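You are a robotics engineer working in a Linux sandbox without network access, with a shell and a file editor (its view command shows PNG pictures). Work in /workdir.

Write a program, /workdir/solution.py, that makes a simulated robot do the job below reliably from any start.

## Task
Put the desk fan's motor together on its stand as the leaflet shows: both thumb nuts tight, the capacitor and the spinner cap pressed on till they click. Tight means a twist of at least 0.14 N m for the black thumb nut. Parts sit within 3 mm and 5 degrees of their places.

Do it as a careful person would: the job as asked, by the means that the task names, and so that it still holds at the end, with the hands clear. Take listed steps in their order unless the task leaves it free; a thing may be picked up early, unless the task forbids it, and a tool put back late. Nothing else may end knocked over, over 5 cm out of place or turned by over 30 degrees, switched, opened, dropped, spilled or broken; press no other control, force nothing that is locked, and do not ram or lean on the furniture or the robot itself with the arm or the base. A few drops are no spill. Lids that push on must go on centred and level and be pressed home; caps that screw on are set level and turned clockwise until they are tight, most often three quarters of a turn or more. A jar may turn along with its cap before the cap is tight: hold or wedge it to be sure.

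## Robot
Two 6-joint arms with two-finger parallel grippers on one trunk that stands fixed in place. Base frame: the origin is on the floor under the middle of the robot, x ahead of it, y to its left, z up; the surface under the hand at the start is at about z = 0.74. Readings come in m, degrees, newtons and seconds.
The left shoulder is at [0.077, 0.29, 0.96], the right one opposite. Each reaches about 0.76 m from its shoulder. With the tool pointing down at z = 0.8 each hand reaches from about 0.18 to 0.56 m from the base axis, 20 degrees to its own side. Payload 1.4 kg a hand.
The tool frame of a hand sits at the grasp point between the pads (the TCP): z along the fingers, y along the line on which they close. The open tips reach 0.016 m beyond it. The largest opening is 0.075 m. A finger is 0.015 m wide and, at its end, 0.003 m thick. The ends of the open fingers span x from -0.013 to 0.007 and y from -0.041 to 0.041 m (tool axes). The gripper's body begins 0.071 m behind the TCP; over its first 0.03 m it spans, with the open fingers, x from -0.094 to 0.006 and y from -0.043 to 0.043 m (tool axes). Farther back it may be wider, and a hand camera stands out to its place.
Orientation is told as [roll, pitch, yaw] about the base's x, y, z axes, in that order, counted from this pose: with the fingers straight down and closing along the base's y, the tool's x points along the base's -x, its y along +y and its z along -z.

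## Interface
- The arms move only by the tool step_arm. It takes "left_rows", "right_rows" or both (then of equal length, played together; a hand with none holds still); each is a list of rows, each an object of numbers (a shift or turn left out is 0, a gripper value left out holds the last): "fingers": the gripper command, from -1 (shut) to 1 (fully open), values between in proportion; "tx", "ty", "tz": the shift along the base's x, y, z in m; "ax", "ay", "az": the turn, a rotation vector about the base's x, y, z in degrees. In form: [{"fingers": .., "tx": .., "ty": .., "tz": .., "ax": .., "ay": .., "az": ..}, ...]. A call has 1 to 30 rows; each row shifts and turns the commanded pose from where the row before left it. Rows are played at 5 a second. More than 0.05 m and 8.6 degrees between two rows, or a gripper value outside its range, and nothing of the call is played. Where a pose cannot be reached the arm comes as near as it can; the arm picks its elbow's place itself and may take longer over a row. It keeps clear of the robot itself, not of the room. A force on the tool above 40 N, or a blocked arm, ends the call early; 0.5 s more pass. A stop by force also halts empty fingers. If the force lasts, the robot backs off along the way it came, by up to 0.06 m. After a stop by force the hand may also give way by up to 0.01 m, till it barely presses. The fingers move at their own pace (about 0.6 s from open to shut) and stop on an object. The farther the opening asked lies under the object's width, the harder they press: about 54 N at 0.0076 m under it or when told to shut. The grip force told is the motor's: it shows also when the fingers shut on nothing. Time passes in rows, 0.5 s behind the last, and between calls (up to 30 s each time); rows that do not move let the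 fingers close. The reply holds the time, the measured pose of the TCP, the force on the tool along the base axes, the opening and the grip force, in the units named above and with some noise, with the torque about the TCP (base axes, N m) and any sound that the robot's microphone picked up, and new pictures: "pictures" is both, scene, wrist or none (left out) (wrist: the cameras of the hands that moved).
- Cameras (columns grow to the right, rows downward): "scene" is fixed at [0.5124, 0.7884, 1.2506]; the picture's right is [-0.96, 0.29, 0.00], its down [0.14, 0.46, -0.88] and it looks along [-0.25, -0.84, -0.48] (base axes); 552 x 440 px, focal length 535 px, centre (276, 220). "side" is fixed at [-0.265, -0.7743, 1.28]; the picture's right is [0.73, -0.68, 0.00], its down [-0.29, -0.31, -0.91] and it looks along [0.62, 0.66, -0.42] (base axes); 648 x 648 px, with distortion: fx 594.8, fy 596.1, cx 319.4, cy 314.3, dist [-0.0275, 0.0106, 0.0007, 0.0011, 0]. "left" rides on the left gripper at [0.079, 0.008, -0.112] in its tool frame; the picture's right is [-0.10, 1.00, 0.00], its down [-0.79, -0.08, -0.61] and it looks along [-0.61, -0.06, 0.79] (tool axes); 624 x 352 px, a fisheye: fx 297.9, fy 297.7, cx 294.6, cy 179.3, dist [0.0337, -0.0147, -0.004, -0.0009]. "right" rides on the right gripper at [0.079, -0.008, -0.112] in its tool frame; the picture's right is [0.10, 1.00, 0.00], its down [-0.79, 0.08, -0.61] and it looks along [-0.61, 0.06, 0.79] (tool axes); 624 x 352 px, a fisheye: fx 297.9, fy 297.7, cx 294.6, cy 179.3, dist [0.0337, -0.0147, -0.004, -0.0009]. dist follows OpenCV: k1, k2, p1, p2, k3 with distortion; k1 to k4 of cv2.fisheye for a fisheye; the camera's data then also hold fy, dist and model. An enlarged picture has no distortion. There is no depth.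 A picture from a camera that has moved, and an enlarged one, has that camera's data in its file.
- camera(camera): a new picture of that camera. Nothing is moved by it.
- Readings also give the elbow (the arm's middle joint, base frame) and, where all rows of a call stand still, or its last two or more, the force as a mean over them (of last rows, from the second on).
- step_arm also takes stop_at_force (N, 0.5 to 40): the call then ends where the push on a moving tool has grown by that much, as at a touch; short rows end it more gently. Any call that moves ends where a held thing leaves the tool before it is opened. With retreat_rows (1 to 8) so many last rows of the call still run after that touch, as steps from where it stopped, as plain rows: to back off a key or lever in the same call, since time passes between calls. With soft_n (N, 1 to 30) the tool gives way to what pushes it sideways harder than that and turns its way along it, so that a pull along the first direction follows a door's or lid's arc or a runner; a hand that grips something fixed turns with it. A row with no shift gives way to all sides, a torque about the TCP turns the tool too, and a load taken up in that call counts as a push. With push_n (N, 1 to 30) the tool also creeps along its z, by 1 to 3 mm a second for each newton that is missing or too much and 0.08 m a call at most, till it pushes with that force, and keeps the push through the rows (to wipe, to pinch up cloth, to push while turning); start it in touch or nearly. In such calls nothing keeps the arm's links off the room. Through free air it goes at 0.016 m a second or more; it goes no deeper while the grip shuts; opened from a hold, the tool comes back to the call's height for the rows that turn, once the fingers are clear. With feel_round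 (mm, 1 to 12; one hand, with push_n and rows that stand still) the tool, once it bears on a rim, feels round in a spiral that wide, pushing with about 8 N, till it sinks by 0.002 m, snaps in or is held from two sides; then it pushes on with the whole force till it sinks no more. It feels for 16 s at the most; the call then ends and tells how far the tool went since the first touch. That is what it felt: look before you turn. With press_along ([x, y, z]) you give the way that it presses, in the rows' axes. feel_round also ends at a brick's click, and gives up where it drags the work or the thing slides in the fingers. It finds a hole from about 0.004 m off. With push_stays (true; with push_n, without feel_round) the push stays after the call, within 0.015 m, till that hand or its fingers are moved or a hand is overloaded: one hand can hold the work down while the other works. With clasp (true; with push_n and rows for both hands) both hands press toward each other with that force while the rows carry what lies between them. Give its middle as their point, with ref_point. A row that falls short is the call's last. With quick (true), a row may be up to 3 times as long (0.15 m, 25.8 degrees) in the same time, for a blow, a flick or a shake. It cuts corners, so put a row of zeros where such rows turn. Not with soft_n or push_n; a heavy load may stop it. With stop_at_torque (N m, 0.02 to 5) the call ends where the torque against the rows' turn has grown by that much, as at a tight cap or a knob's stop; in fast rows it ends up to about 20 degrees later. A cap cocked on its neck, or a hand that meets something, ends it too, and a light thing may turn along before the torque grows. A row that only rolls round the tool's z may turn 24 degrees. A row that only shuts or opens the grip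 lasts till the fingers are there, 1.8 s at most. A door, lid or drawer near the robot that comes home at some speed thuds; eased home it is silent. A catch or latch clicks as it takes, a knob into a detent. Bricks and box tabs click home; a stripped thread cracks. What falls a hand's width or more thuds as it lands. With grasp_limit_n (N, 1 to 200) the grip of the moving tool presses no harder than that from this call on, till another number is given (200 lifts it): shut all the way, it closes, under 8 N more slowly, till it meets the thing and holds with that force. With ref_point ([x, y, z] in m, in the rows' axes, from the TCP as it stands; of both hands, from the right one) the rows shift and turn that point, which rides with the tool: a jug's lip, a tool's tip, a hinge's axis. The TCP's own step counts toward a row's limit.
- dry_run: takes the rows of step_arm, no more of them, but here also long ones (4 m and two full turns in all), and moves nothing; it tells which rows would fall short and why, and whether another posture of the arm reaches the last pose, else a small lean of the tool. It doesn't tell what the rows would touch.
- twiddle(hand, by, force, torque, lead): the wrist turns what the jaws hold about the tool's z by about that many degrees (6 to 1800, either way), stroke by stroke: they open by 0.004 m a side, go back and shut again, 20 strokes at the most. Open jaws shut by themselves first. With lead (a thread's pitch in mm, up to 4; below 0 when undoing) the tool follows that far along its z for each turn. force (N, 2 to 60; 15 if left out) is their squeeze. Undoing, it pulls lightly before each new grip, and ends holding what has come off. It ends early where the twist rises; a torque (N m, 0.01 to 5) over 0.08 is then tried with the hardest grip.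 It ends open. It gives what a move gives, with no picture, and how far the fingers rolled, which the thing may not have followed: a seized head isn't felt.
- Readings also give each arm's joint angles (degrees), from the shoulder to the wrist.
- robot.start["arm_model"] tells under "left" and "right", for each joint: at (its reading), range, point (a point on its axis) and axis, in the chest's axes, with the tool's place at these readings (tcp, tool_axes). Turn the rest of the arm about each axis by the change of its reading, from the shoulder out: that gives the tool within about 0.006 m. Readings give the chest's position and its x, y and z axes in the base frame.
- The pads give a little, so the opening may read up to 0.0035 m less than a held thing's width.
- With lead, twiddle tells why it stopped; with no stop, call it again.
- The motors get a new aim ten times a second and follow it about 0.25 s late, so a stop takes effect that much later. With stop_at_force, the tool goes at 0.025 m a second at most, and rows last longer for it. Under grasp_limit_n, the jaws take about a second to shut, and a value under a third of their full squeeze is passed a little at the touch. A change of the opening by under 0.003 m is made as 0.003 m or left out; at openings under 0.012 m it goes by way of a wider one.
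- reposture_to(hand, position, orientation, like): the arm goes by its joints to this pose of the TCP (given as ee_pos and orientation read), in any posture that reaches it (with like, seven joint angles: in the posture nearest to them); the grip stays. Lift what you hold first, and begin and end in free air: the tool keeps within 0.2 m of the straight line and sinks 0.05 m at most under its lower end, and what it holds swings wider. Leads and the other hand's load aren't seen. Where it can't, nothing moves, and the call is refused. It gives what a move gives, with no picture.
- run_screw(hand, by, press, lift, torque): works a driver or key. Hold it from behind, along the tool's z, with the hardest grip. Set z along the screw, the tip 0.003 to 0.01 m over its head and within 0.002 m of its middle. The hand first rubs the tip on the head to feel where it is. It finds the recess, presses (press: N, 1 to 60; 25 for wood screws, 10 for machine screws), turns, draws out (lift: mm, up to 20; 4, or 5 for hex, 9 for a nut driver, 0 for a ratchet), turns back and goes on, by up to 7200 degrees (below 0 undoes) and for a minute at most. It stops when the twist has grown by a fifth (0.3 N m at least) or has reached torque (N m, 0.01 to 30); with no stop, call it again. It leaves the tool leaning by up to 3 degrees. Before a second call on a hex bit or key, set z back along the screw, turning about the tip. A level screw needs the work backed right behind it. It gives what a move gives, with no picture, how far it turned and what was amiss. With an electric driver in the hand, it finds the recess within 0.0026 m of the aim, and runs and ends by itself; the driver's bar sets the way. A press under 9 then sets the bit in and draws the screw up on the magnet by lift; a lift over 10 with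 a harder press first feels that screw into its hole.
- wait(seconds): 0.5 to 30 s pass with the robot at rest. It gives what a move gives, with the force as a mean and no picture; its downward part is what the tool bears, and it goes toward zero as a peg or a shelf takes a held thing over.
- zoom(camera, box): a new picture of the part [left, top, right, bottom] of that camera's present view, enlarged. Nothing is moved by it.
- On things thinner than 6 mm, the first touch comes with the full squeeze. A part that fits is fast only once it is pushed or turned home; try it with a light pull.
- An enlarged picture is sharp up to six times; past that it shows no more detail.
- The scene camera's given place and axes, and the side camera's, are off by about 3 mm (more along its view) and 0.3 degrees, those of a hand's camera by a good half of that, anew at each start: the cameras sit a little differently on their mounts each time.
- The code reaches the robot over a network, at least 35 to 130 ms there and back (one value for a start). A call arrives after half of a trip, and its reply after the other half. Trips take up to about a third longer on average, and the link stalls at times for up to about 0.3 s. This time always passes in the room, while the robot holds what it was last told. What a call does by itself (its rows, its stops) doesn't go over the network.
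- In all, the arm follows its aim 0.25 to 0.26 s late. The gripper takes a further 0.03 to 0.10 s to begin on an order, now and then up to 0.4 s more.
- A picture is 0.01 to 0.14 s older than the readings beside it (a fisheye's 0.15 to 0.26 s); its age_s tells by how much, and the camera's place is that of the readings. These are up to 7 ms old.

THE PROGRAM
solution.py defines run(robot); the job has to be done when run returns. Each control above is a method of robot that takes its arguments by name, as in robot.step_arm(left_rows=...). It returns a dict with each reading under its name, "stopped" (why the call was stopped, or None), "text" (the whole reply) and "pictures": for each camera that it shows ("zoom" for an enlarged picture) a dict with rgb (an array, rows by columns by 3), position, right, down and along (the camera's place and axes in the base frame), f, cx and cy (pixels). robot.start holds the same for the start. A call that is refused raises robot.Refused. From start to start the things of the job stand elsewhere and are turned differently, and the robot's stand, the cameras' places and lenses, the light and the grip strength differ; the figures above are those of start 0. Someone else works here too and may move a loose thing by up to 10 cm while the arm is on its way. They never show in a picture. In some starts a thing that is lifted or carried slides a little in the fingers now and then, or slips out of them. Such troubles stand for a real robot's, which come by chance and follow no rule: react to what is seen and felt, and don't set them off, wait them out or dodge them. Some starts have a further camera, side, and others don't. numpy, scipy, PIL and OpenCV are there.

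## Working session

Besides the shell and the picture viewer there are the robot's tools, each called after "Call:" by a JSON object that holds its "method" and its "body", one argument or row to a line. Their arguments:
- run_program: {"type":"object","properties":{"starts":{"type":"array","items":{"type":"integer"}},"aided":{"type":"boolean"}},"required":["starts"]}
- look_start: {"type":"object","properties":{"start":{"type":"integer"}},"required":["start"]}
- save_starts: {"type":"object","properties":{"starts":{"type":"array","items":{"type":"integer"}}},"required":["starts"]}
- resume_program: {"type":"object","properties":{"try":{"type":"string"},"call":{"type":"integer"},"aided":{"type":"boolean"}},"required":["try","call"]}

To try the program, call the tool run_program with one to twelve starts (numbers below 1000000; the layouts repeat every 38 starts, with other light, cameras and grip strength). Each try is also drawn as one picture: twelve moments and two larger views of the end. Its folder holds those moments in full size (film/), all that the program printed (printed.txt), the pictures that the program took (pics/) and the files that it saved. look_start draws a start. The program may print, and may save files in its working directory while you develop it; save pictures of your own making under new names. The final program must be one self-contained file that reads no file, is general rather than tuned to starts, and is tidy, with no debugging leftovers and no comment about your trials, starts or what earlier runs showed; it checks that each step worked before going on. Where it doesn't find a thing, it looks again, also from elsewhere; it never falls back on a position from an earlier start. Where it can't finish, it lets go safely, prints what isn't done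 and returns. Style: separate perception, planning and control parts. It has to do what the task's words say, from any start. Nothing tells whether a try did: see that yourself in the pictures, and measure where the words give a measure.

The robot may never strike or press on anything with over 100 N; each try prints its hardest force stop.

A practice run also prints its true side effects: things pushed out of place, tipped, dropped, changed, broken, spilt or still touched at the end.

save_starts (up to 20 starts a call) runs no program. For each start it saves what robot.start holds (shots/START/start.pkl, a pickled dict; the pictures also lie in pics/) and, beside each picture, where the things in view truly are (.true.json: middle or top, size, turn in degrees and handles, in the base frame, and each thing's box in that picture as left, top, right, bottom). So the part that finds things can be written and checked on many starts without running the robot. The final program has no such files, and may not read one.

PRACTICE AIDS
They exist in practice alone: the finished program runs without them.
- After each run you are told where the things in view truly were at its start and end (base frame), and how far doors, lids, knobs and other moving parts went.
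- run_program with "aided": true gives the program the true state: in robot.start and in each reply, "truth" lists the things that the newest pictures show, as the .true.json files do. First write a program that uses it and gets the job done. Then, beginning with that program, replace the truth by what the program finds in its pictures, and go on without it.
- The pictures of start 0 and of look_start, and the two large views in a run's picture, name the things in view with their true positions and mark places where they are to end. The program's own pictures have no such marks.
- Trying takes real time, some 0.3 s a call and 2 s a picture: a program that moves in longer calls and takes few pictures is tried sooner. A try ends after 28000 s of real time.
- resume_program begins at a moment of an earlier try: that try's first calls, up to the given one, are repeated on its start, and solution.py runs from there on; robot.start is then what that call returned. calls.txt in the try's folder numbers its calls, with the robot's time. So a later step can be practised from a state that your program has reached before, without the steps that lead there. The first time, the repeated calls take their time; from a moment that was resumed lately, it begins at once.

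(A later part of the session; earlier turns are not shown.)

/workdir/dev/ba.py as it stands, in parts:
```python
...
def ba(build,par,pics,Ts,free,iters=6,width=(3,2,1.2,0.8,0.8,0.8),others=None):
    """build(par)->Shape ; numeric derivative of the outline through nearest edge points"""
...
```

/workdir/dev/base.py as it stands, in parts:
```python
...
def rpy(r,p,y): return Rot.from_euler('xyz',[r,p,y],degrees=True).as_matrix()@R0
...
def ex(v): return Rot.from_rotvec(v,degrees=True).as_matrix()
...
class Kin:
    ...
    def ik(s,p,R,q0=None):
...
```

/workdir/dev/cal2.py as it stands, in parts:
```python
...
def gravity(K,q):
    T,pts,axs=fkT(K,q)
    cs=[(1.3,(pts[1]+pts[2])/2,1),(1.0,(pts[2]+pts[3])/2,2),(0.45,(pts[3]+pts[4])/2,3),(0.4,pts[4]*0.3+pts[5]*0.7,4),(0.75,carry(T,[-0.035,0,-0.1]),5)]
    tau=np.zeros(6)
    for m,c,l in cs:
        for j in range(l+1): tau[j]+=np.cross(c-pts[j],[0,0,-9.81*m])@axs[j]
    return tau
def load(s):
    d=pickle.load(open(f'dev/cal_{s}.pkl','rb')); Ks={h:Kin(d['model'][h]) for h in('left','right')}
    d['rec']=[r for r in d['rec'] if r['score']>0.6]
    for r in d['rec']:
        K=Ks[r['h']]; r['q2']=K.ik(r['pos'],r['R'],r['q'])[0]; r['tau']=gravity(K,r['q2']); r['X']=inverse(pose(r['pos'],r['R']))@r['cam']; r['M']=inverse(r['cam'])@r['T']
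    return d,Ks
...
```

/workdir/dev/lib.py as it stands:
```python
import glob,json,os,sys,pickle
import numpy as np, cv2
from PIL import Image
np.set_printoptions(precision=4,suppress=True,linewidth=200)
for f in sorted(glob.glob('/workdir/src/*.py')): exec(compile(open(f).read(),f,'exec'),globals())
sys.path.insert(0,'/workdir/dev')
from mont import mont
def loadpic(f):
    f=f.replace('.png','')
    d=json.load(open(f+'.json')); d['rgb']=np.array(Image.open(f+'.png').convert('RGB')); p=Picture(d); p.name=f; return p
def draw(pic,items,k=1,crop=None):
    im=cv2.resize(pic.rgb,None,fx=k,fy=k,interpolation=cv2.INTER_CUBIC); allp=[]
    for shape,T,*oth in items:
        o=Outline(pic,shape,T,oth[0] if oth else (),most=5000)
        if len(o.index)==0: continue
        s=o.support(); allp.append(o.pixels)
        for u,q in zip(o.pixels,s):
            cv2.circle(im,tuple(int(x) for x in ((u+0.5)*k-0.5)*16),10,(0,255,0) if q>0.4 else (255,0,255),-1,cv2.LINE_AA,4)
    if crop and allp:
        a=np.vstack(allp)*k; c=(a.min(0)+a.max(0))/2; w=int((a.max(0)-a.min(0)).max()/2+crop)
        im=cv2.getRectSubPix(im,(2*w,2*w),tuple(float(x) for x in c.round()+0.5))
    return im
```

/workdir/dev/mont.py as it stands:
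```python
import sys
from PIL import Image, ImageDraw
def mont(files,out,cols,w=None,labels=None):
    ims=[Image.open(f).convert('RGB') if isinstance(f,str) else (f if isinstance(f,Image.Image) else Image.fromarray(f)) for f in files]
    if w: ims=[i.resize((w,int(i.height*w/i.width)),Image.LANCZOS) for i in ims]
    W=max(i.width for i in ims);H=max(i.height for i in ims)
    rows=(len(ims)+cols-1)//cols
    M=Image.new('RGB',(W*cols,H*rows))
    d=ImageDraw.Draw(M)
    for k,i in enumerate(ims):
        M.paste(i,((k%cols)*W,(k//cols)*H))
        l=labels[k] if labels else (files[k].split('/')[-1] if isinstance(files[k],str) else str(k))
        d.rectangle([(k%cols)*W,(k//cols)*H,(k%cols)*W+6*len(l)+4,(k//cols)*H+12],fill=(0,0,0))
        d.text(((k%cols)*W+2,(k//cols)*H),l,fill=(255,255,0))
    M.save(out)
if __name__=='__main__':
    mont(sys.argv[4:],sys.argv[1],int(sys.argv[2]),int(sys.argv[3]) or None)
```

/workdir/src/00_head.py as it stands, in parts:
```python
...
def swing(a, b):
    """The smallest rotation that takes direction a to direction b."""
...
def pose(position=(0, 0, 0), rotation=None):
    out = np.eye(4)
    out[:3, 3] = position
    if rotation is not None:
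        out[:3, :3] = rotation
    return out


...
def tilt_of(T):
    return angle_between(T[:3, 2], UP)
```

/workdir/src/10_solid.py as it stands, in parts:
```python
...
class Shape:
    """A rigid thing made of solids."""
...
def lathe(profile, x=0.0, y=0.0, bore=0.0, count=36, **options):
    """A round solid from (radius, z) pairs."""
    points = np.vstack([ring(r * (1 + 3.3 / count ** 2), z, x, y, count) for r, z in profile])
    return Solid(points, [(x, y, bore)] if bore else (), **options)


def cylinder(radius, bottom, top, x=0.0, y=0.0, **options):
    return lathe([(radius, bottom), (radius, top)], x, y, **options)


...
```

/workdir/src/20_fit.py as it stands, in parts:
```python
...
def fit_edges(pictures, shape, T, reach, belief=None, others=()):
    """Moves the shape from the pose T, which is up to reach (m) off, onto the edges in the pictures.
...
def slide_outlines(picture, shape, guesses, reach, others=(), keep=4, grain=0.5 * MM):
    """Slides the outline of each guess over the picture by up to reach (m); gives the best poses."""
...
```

View /workdir/v/m1.png

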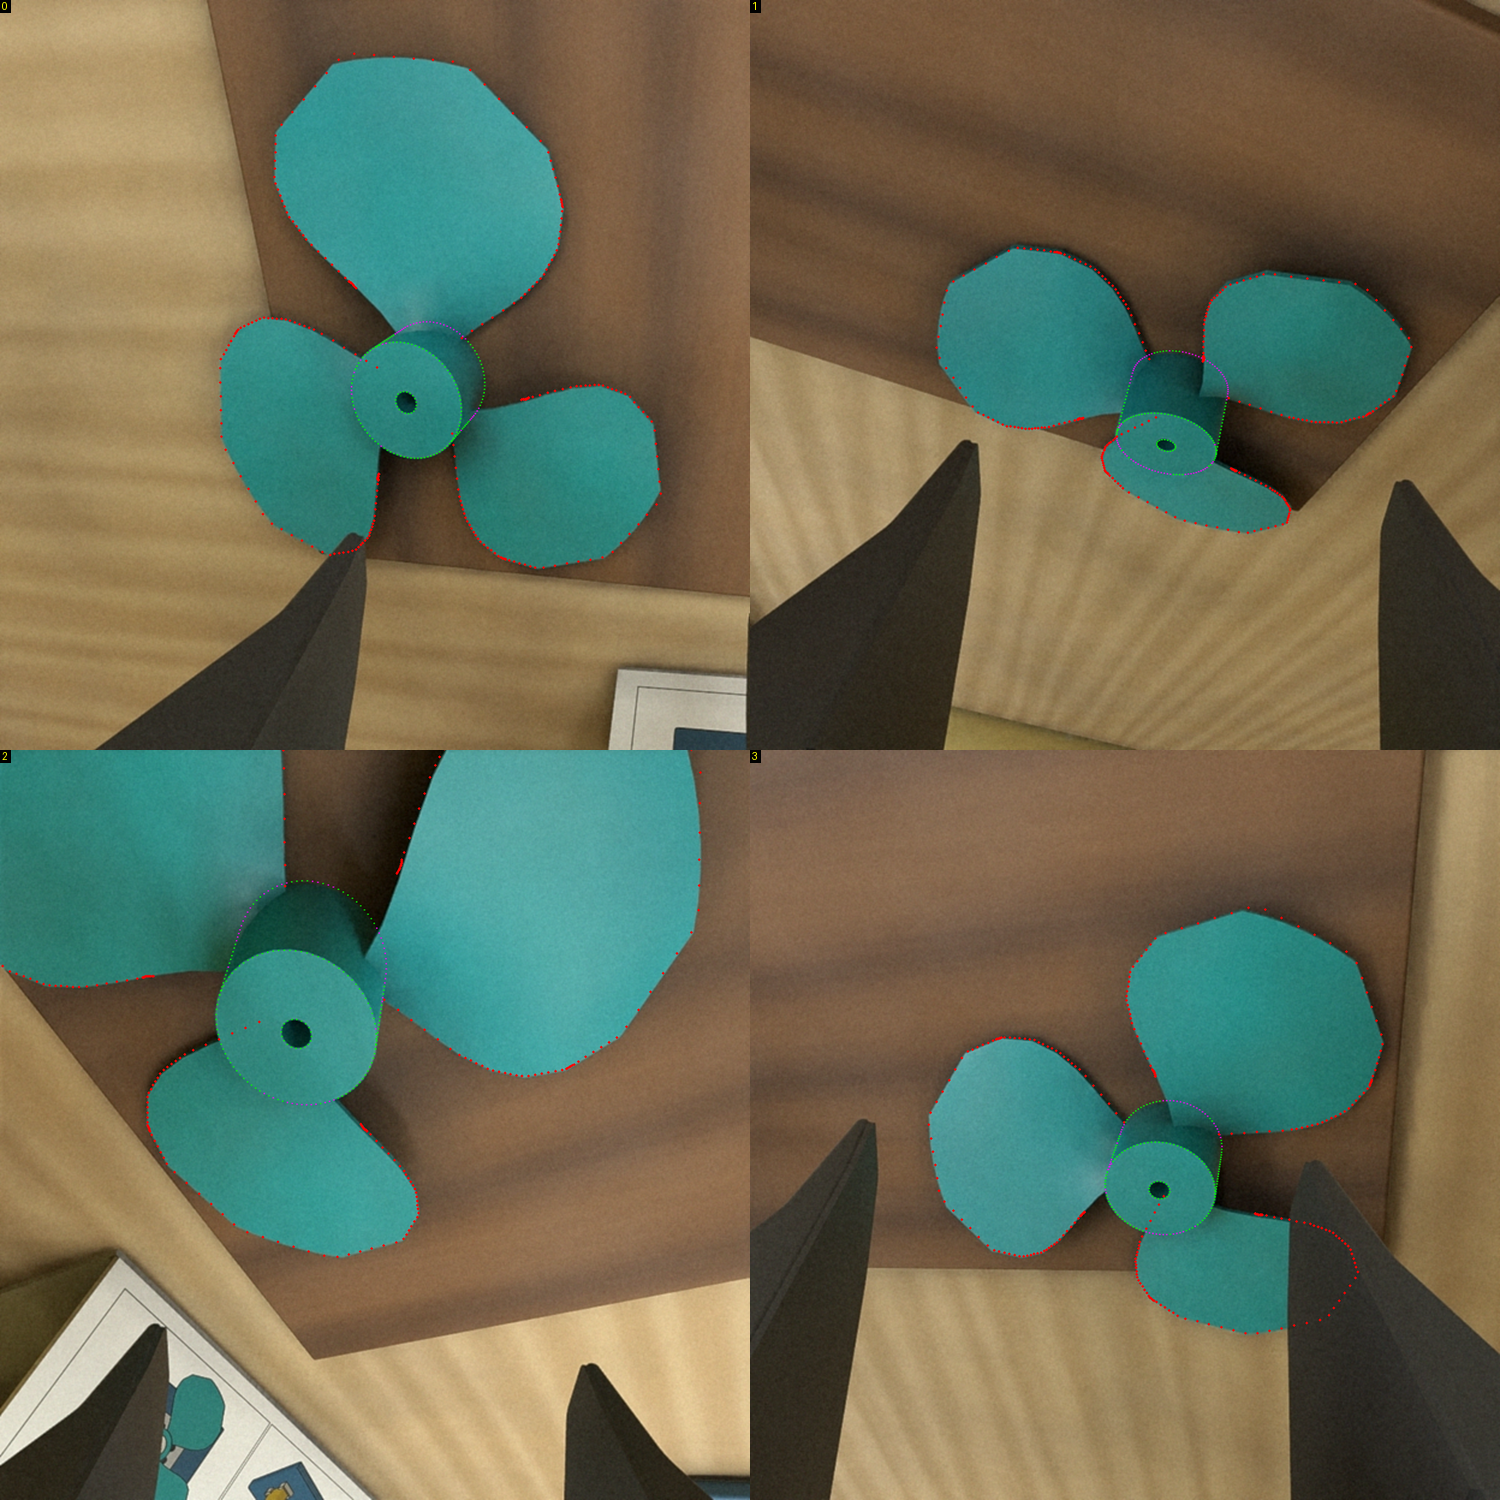

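```bash
cd /workdir && cat > dev/m_cap.py <<'E'
from ba import *
def search(p,sh,c,n=300,reach=0.05):
    k=np.arange(n)+0.5; z=1-2*k/n; a=k*2.39996; dirs=np.c_[np.sqrt(1-z*z)*np.cos(a),np.sqrt(1-z*z)*np.sin(a),z]
    mid=(sh.corners.min(0)+sh.corners.max(0))/2
    gs=[pose(p.eye+(np.array(c)-p.eye)*s,swing(UP,d))@pose(-mid) for d in dirs for s in (0.9,0.96,1.03)]
    fs=[fit_edges([p],sh,g,0.002) for g in slide_outlines(p,sh,gs,reach,grain=0.0005,keep=10)]
    f=max(fs,key=lambda f:f.score); print(f.score,f.pose[:3,3],tilt_of(f.pose)); return f.pose
L=pickle.load(open('runs/006_start4/log.pkl','rb'))[0][3]['truth']
cap=[t for t in L if 'cap' in t['name'] and 'spinner' in t['name']][0]; nut=sorted([t for t in L if 'nut' in t['name']],key=lambda t:t['tilt'])[1]; print(cap,nut)
par=dict(R=12,R1=11.6,h1=13,R2=9.3,h2=17.5,R3=4,h3=20.4,h=21)
build=lambda p:Shape([lathe([(p['R'],0),(p['R1'],p['h1']),(p['R2'],p['h2']),(p['R3'],p['h3']),(0.3,p['h'])])])
pics=[loadpic('runs/005_start0/pics/061_zoom'),loadpic('runs/006_start4/pics/130_zoom'),loadpic('runs/006_start4/pics/133_zoom')]
Ts=[search(p,build(par),c) for p,c in zip(pics,[[0.224,0.306,0.754],cap['centre'],cap['centre']])]
par,Ts=ba(build,par,pics,Ts,['R1','h1','R2','h2','R3','h3'],iters=8,width=(5,4,3,2,1.2,0.8))
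out=[draw(p,[(build(par),T)],2,20) for p,T in zip(pics,Ts)]
par=dict(R=10,b=5.5,z=3,h=13,r=2.87,R2=10.2)
build=lambda p:Shape([cylinder(p['R'],p['z'],p['h'],bore=p['r'],count=48),cylinder(p['b'],0,p['z'],bore=p['r'])])
pics=[loadpic(f'runs/006_start4/pics/{n}_zoom') for n in(122,124,128)]
Ts=[search(p,build(par),nut['centre']) for p in pics]
par,Ts=ba(build,par,pics,Ts,['b','z','h','r'],iters=8,width=(5,4,3,2,1.2,0.8))
out+=[draw(p,[(build(par),T)],2,20) for p,T in zip(pics,Ts)]
mont(out,'v/m1.png',3,450)
E
python3 dev/m_cap.py
```

```text
{'name': 'white spinner cap', 'centre': [0.327, 0.398, 0.752], 'size': [0.024, 0.024, 0.021], 'yaw': -2.0, 'tilt': 86, 'foot_top_z': [0.735, 0.768]} {'name': 'black thumb nut', 'centre': [0.445, 0.243, 0.749], 'size': [0.02, 0.02, 0.013], 'yaw': -179.0, 'tilt': 90, 'foot_top_z': [0.736, 0.762]}
0.7128726324288855 [0.2323 0.3018 0.7534] 40.71063566585028
0.7204935212844049 [0.3246 0.4062 0.7583] 83.6921812929372
0.7708017186849628 [0.33   0.401  0.7532] 80.72164499920079
R1=11.40(0.04) h1=15.04(0.09) R2=8.26(0.24) h2=18.92(0.26) R3=5.74(0.51) h3=19.87(0.17)
0.7357224872528907 [0.4443 0.2411 0.7545] 86.01450415351474
0.688701143992909 [0.4437 0.231  0.7528] 92.7542860712464
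0.8140796023640627 [0.4476 0.2436 0.7464] 88.08801489692779
b=5.69(0.09) z=3.21(0.04) h=13.43(0.06) r=2.88(0.04)
```

View /workdir/v/m1.png

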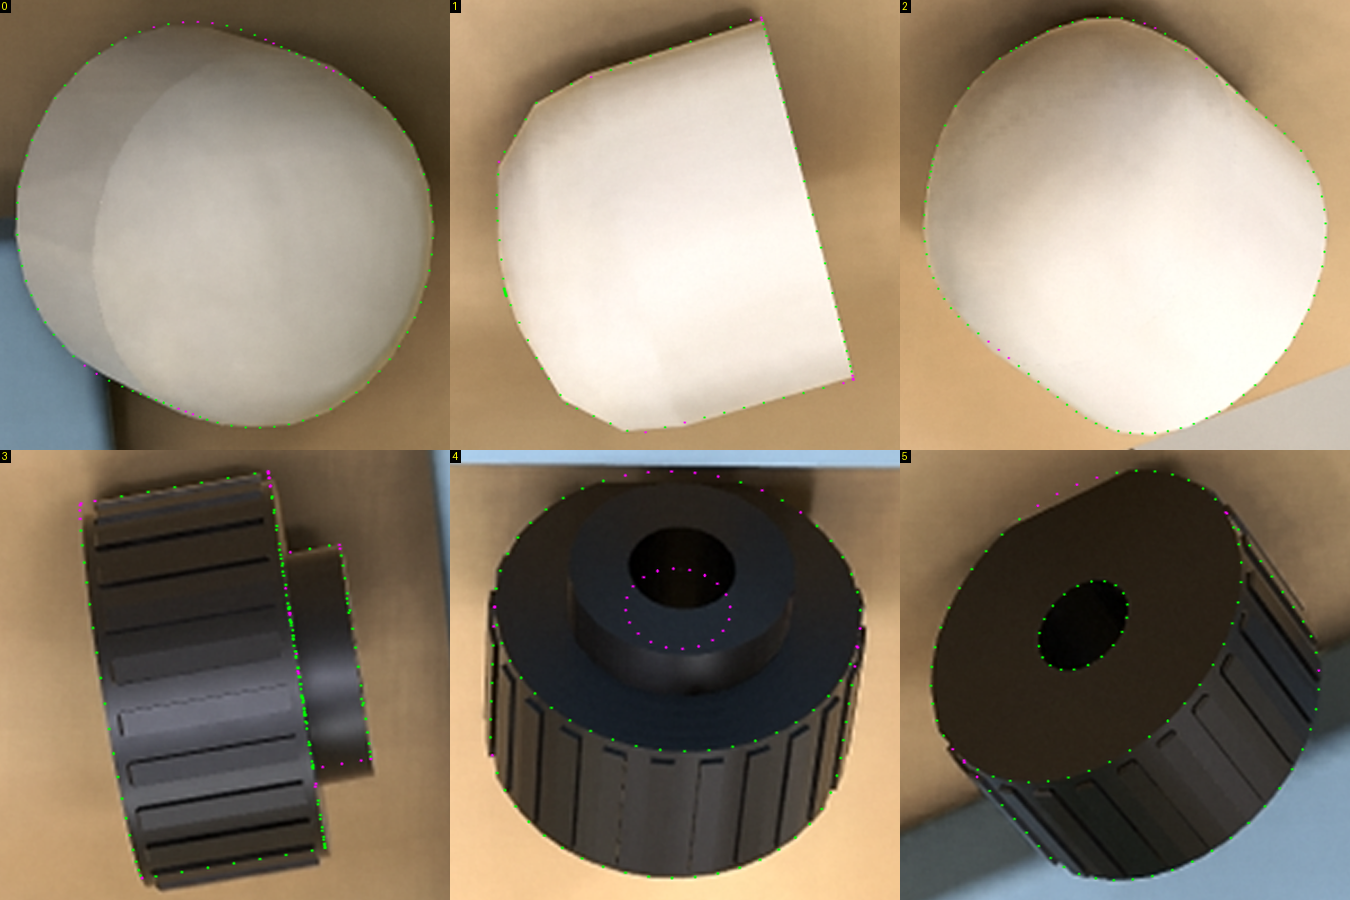

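```bash
cd /workdir && python3 dev/mont.py v/m1.png 3 620 shots/0/pics/000_scene.png shots/0/pics/000_side.png shots/5/pics/000_scene.png shots/9/pics/000_scene.png shots/14/pics/000_scene.png shots/21/pics/000_scene.png; python3 - <<'E'
import json,numpy as np,glob
for s in range(38):
    T={}
    for f in glob.glob(f'/workdir/shots/{s}/pics/*.true.json'):
        d=json.load(open(f)); d=d if isinstance(d,list) else d.get('things',d)
        for t in d: T[t['name']]=t
    g=lambda n:(T[n]['centre'][:2],T[n].get('yaw')) if n in T else None
    print(s,'S',*g('blue motor stand'),'L',*g('small fan parts board'),'R',*g('large fan parts board'),'F',g('fan motor leaflet'),'T',g('red t-shirt') and g('red t-shirt')[0],[n for n in T if n.split()[0] not in('blue','bronze','wound','rotor','red','front','teal','black','yellow','white','small','large','fan','steel')])
E
```

```text
0 S [0.4, -0.017] 69.0 L [0.36, 0.225] -90.0 R [0.365, -0.339] -94.0 F ([0.651, -0.118], -91.0) T [0.641, 0.239] []
1 S [0.416, 0.084] -57.0 L [0.381, 0.325] -87.0 R [0.358, -0.235] -90.0 F ([0.636, 0.003], -92.0) T [0.641, 0.339] []
2 S [0.442, -0.073] 125.0 L [0.41, 0.225] -90.0 R [0.418, -0.311] -88.0 F ([0.694, -0.101], -92.0) T None []
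3 S [0.548, 0.124] -10.0 L [0.51, 0.325] -90.0 R [0.51, -0.203] -87.0 F None T None ['mug', 'green water bowl']
4 S [0.541, -0.004] -84.0 L [0.51, 0.325] -90.0 R [0.506, -0.213] -93.0 F None T None []
5 S [0.393, 0.109] -33.0 L [0.361, 0.33] -90.0 R [0.36, -0.22] -90.0 F ([0.648, -0.003], -90.0) T [0.641, 0.339] []
6 S [0.404, -0.011] 33.0 L [0.36, 0.325] -90.0 R [0.36, -0.22] -90.0 F ([0.644, 0.004], -88.0) T [0.641, 0.339] []
7 S [0.532, 0.054] -45.0 L [0.51, 0.325] -90.0 R [0.509, -0.235] -91.0 F None T None []
8 S [0.33, -0.15] 149.0 L [0.366, 0.181] -89.0 R [0.374, -0.376] -88.0 F ([0.648, -0.187], -90.0) T None []
9 S [0.52, 0.065] -152.0 L [0.46, 0.325] -90.0 R [0.458, -0.223] -87.0 F None T None []
10 S [0.498, -0.052] -21.0 L [0.465, 0.219] -88.0 R [0.444, -0.316] -89.0 F None T None []
11 S [0.491, -0.002] 166.0 L [0.46, 0.225] -90.0 R [0.459, -0.322] -97.0 F None T None []
12 S [0.38, 0.087] 176.0 L [0.366, 0.274] -94.0 R [0.371, -0.307] -92.0 F ([0.637, -0.063], -89.0) T [0.641, 0.289] []
13 S [0.536, -0.018] -119.0 L [0.515, 0.273] -90.0 R [0.516, -0.302] -98.0 F None T None []
14 S [0.432, -0.079] -130.0 L [0.41, 0.225] -90.0 R [0.424, -0.352] -88.0 F None T None []
15 S [0.475, -0.154] -18.0 L [0.41, 0.175] -90.0 R [0.42, -0.393] -93.0 F ([0.693, -0.165], -90.0) T None []
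16 S [0.493, -0.084] 114.0 L [0.46, 0.175] -90.0 R [0.442, -0.383] -96.0 F None T None []
17 S [0.444, 0.091] 78.0 L [0.41, 0.275] -90.0 R [0.405, -0.274] -94.0 F None T [0.691, 0.289] []
18 S [0.512, 0.033] -17.0 L [0.46, 0.325] -90.0 R [0.475, -0.197] -87.0 F None T None []
19 S [0.452, 0.072] -176.0 L [0.41, 0.325] -90.0 R [0.41, -0.22] -90.0 F ([0.699, -0.038], -89.0) T None []
20 S [0.431, 0.042] -175.0 L [0.36, 0.325] -90.0 R [0.36, -0.22] -90.0 F ([0.622, -0.025], -90.0) T [0.641, 0.339] []
21 S [0.542, 0.021] 108.0 L [0.51, 0.275] -90.0 R [0.507, -0.283] -91.0 F None T None []
22 S [0.567, 0.021] -88.0 L [0.51, 0.325] -90.0 R [0.494, -0.246] -92.0 F None T None ['mug', 'insulating tape', 'green water bowl']
23 S [0.582, -0.006] 106.0 L [0.51, 0.275] -90.0 R [0.487, -0.25] -91.0 F None T None ['mug', 'green water bowl']
24 S [0.473, -0.02] -123.0 L [0.41, 0.225] -90.0 R [0.409, -0.338] -97.0 F None T None []
25 S [0.434, 0.037] -20.0 L [0.41, 0.325] -90.0 R [0.415, -0.19] -97.0 F None T None []
26 S [0.479, 0.054] 68.0 L [0.41, 0.275] -90.0 R [0.41, -0.276] -94.0 F ([0.695, -0.038], -88.0) T None []
27 S [0.503, 0.132] -41.0 L [0.46, 0.325] -90.0 R [0.462, -0.204] -86.0 F None T None []
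28 S [0.559, -0.078] -90.0 L [0.51, 0.175] -90.0 R [0.525, -0.362] -92.0 F None T None []
29 S [0.543, -0.081] -46.0 L [0.51, 0.225] -90.0 R [0.508, -0.323] -85.0 F None T None []
30 S [0.489, 0.094] 108.0 L [0.46, 0.325] -90.0 R [0.441, -0.225] -92.0 F None T None []
31 S [0.446, 0.037] -47.0 L [0.415, 0.319] -87.0 R [0.418, -0.225] -95.0 F ([0.686, -0.016], -89.0) T [0.691, 0.339] []
32 S [0.528, -0.064] 24.0 L [0.46, 0.175] -90.0 R [0.47, -0.388] -83.0 F None T None []
33 S [0.577, 0.086] -28.0 L [0.489, 0.325] -89.0 R [0.505, -0.217] -86.0 F None T None []
34 S [0.444, -0.017] 10.0 L [0.36, 0.275] -90.0 R [0.352, -0.263] -87.0 F ([0.651, -0.049], -90.0) T [0.641, 0.289] []
35 S [0.452, 0.047] -145.0 L [0.41, 0.275] -90.0 R [0.41, -0.27] -90.0 F None T [0.691, 0.289] ['mug']
36 S [0.525, 0.008] -163.0 L [0.46, 0.275] -90.0 R [0.46, -0.27] -90.0 F None T None []
37 S [0.506, 0.032] -172.0 L [0.458, 0.339] -90.0 R [0.473, -0.213] -90.0 F None T None []
```

View /workdir/v/m1.png

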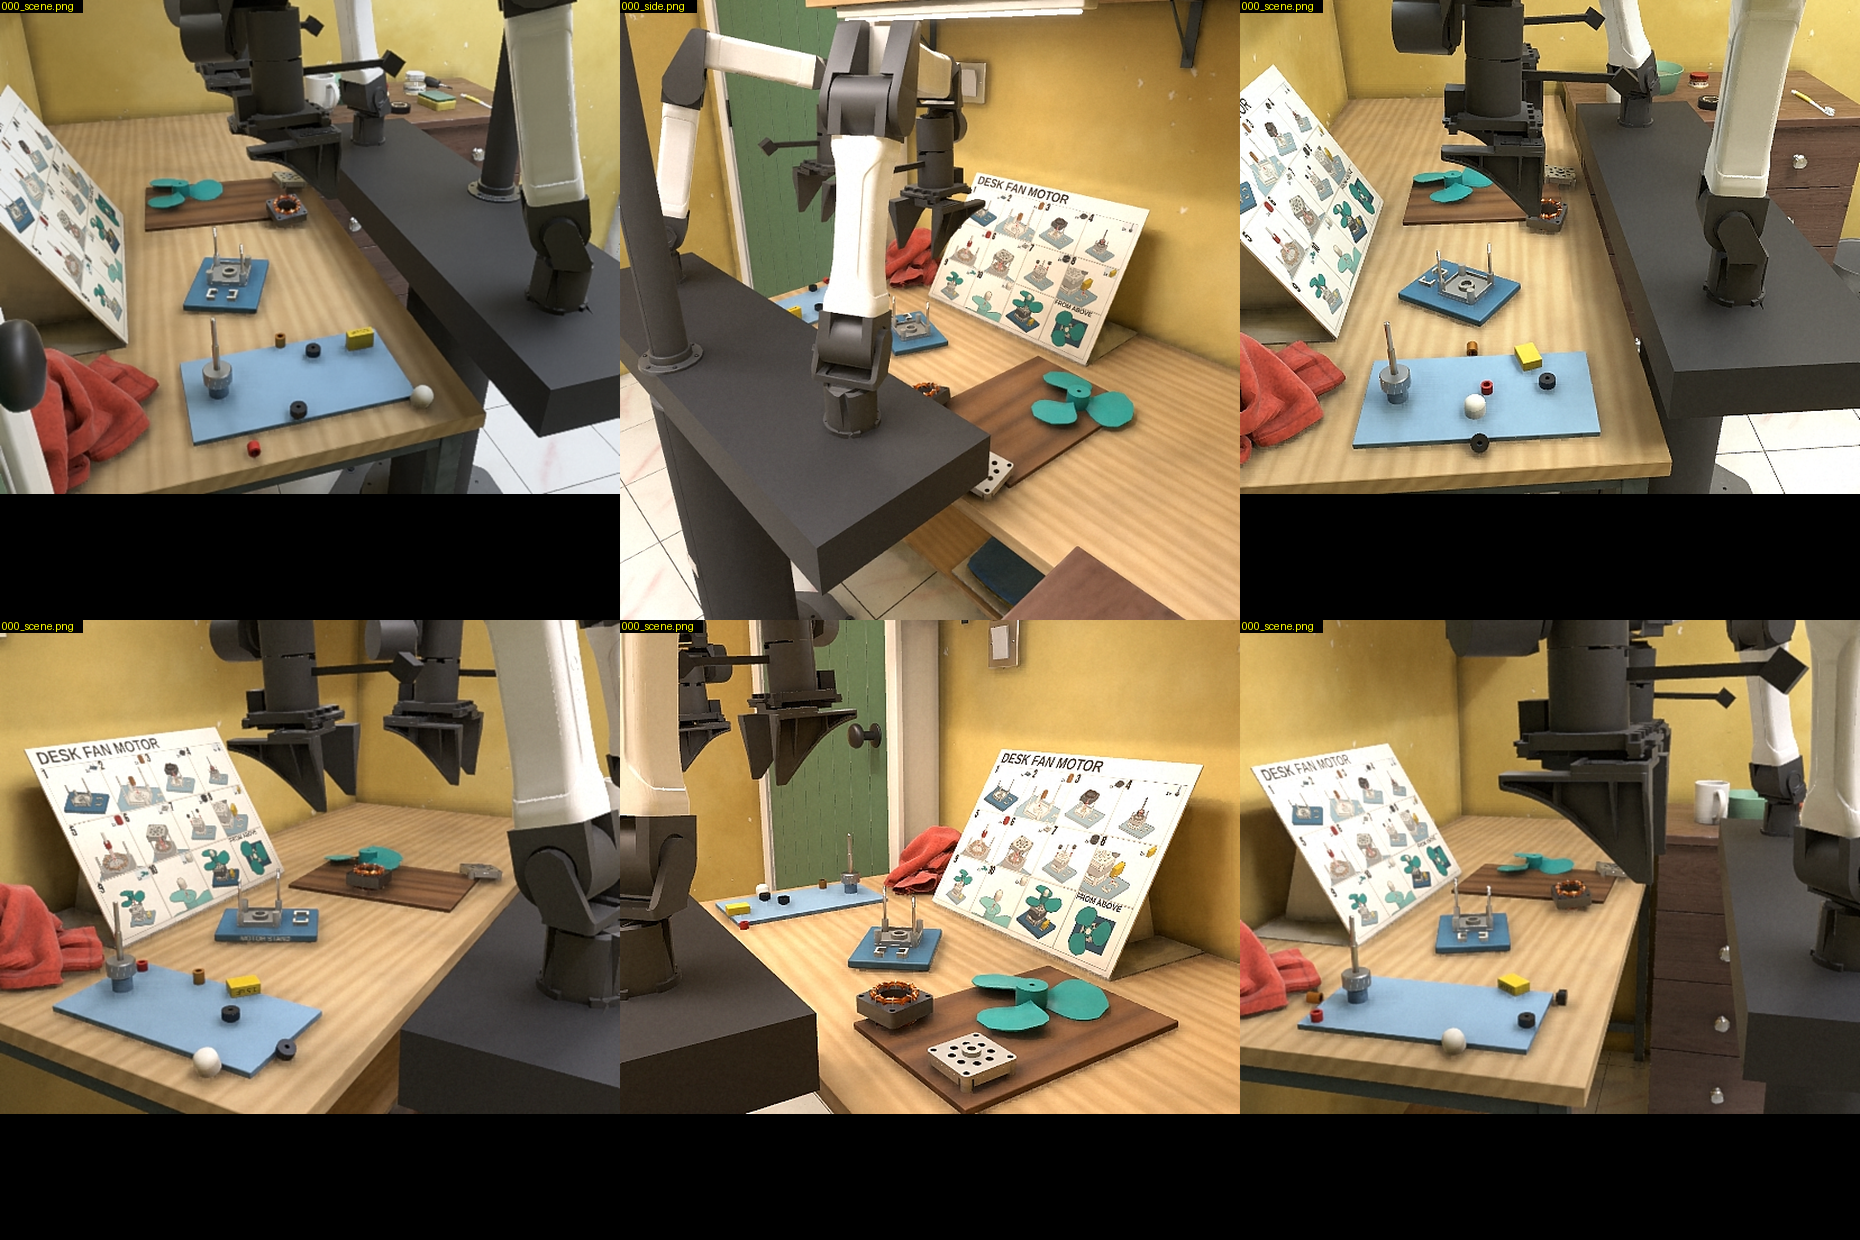

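```bash
cd /workdir && ls v/; P=runs/005_start0/pics; Q=runs/006_start4/pics; python3 dev/mont.py v/m1.png 4 470 $P/050_zoom.png $Q/135_zoom.png $Q/137_zoom.png $Q/141_zoom.png $P/084_zoom.png $P/088_zoom.png $P/097_zoom.png $P/105_zoom.png $P/112_zoom.png $P/118_zoom.png $P/008_zoom.png $P/018_zoom.png
```

```text
m1.png
m2.png
m3.png
```

View /workdir/v/m1.png

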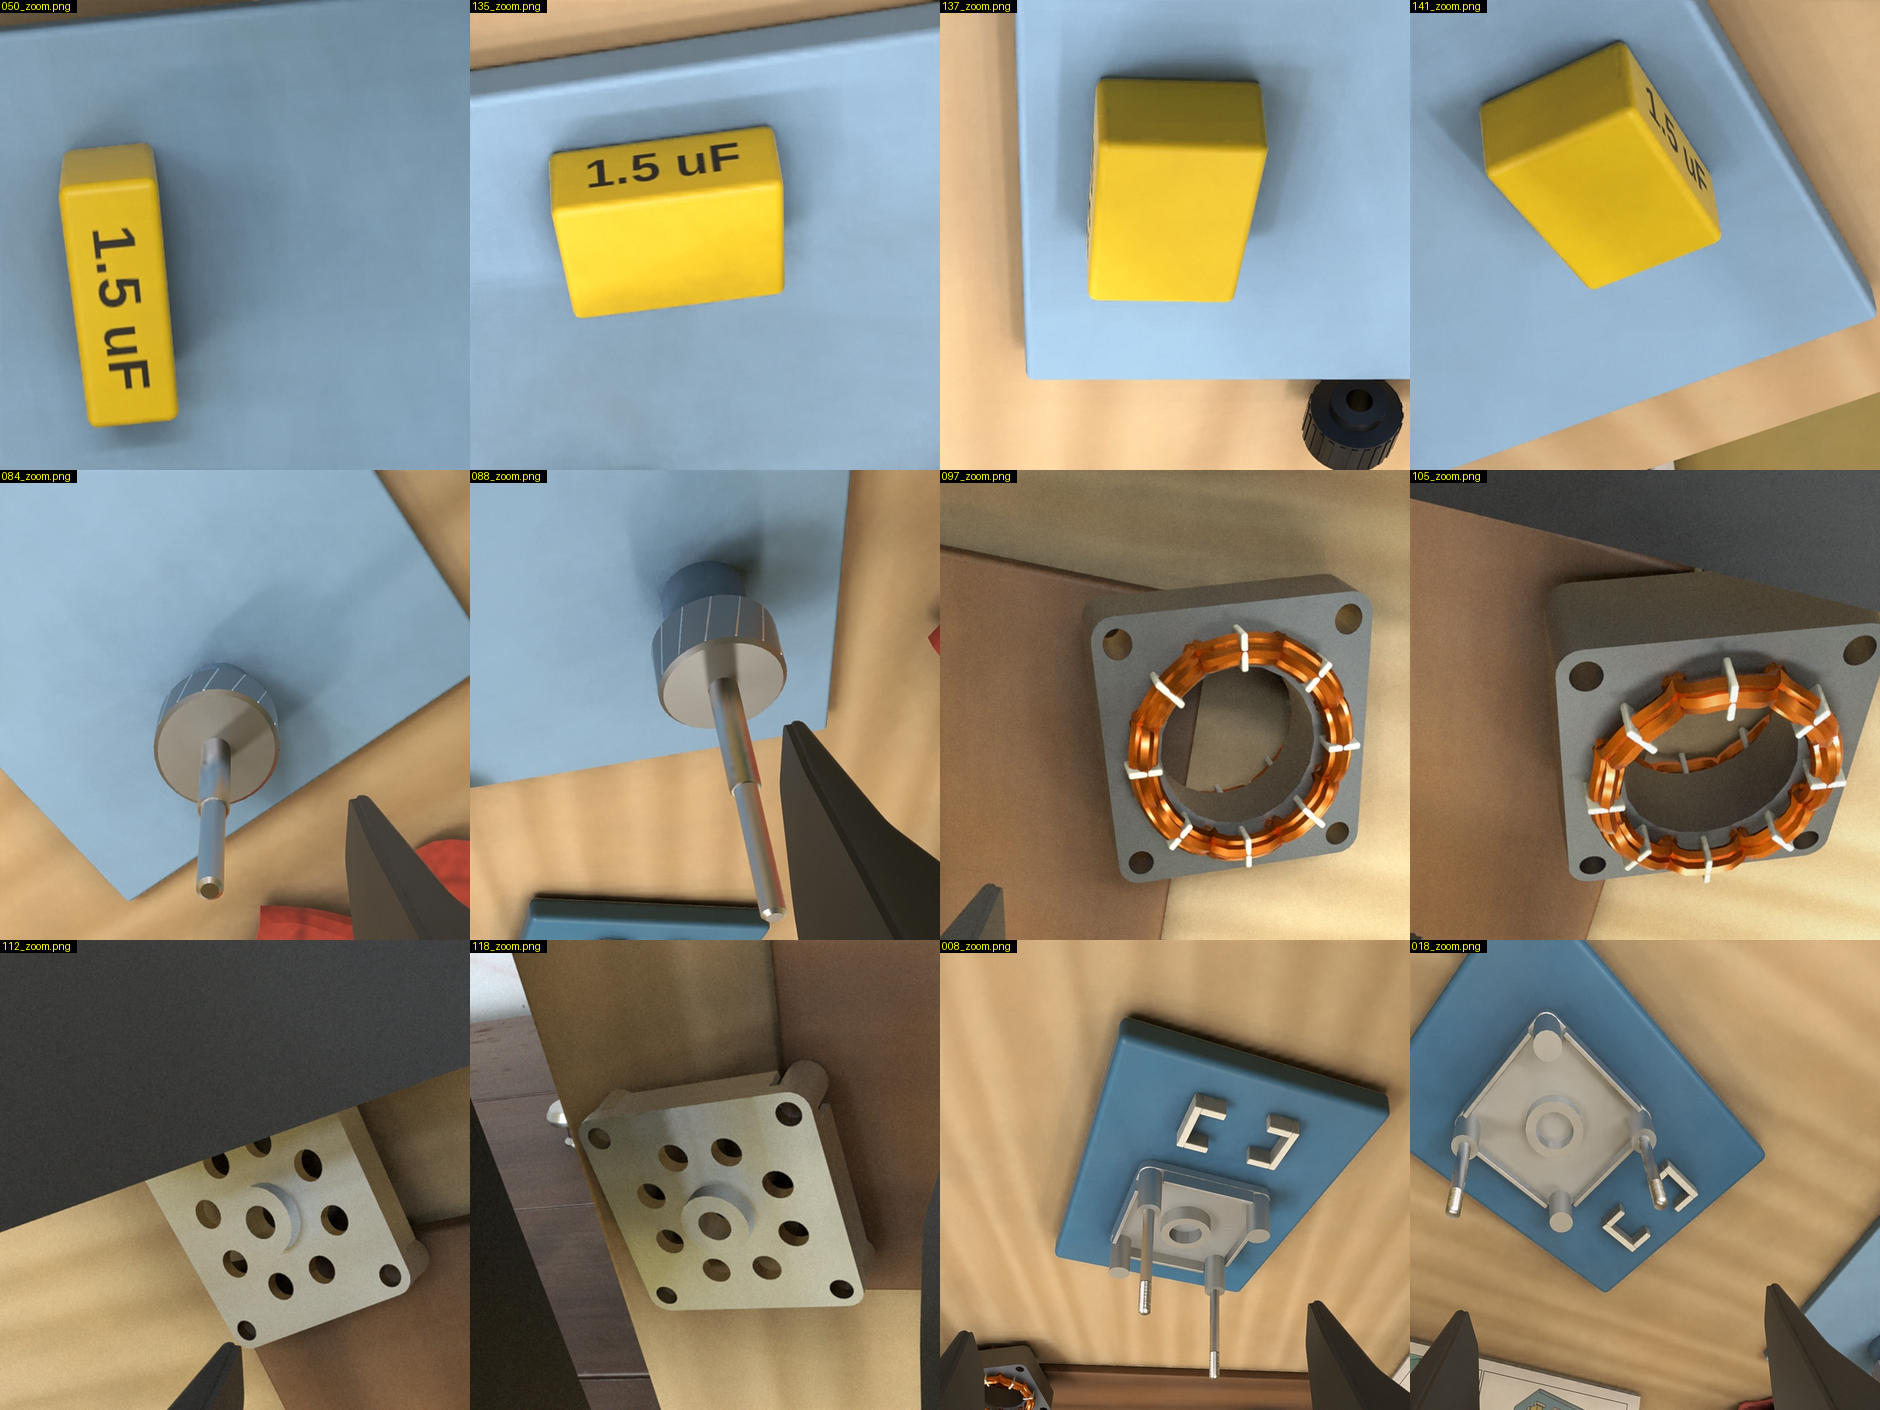

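```bash
cd /workdir && cat > dev/fric2.py <<'E'
from cal2 import *
from base import ex
for s in [0,2,6,12,17,34]:
    L=pickle.load(open(f'runs/007_start{s}/log.pkl','rb')); st=L[0][3]
    for h in('left','right'):
        K=Kin(st['arm_model'][h]); p=np.array(st[h+'_ee_pos']); R=rpy(*st[h+'_orientation']); qp=np.array(st[h+'_joint angles'])[Kin.J]; X=[];Y=[];bad=False
        for n,name,kw,d in L[1:]:
            if h+'_rows' not in kw: continue
            if 'reach' in d['text']: break
            for r in kw[h+'_rows']:
                p=p+[r.get(k,0) for k in('tx','ty','tz')]; R=ex([r.get(k,0) for k in('ax','ay','az')])@R
            q0=np.array(d[h+'_joint angles'])[Kin.J]; qc=K.ik(p,R,q0)[0]; q=K.ik(np.array(d[h+'_ee_pos']),rpy(*d[h+'_orientation']),q0)[0]
            X.append(np.c_[np.ones(6),np.tanh((q-qp)/2),gravity(K,q)]); Y.append(q-qc); qp=q
        X=np.array(X);Y=np.array(Y)
        if len(Y)<8: print(s,h,'few'); continue
        C=[np.linalg.solve(X[:,j].T@X[:,j]+np.diag([0.01,0.01,0.5]),X[:,j].T@Y[:,j]) for j in range(6)]
        np.set_printoptions(precision=2)
        print(s,h[0],'bias',Y.mean(0),'dir',np.array(C)[:,1],'res',np.array([np.std(Y[:,j]-X[:,j]@C[j]) for j in range(6)]))
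E
python3 dev/fric2.py
```

```text
0 l bias [-0.11 -0.1   0.2  -1.05 -0.04  0.02] dir [-0.17 -0.72 -0.85 -1.54 -0.34 -0.27] res [0.11 0.44 0.62 3.23 0.1  0.12]
0 r bias [ 0.04 -0.08  0.07 -0.09 -0.03  0.03] dir [-0.21 -0.62 -0.29 -0.24 -0.38 -0.26] res [0.12 0.29 0.47 0.28 0.12 0.19]
2 l bias [-0.06 -0.28  0.49 -0.24  0.1  -0.17] dir [-0.23 -0.47 -0.48 -0.28 -0.28 -0.47] res [0.16 0.23 0.49 0.3  0.11 0.21]
2 r bias [ 0.02 -0.28  0.26 -0.18  0.03 -0.08] dir [-0.11 -0.45 -0.58 -0.43 -0.28 -0.21] res [0.17 0.24 0.4  0.32 0.14 0.18]
6 l bias [-0.01  0.02  0.    0.01  0.05  0.09] dir [-0.12 -0.71 -0.3  -0.15 -0.42 -0.4 ] res [0.12 0.17 0.44 0.31 0.1  0.19]
6 r bias [-0.07  0.12  0.01 -0.02  0.06  0.  ] dir [-0.31 -0.5  -0.5  -0.35 -0.38 -0.35] res [0.18 0.27 0.31 0.27 0.2  0.17]
12 l bias [ 0.01  0.19  0.02 -0.01 -0.06  0.07] dir [-0.26 -0.52 -0.36 -0.09 -0.47 -0.25] res [0.08 0.14 0.2  0.12 0.2  0.11]
12 r bias [-0.01  0.08  0.13 -0.06  0.03  0.04] dir [-0.16 -0.68 -0.43 -0.36 -0.36 -0.22] res [0.16 0.16 0.21 0.19 0.18 0.19]
17 l bias [-0.03  0.11  0.01 -0.02  0.02 -0.19] dir [-0.19 -0.7  -0.43 -0.24 -0.48 -0.28] res [0.11 0.27 0.25 0.24 0.12 0.19]
17 r bias [-0.01 -0.02  0.13 -0.11  0.01 -0.07] dir [-0.17 -0.73 -0.3  -0.03 -0.38 -0.39] res [0.1  0.1  0.41 0.38 0.15 0.21]
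34 l bias [ 0.05 -0.21  0.22 -0.04  0.14 -0.05] dir [-0.31 -0.7  -0.52 -0.25 -0.46 -0.46] res [0.16 0.23 0.23 0.23 0.18 0.15]
34 r bias [-0.01 -0.14  0.27 -0.04  0.05 -0.11] dir [-0.25 -0.56 -0.26 -0.21 -0.37 -0.27] res [0.12 0.23 0.39 0.28 0.17 0.15]
```

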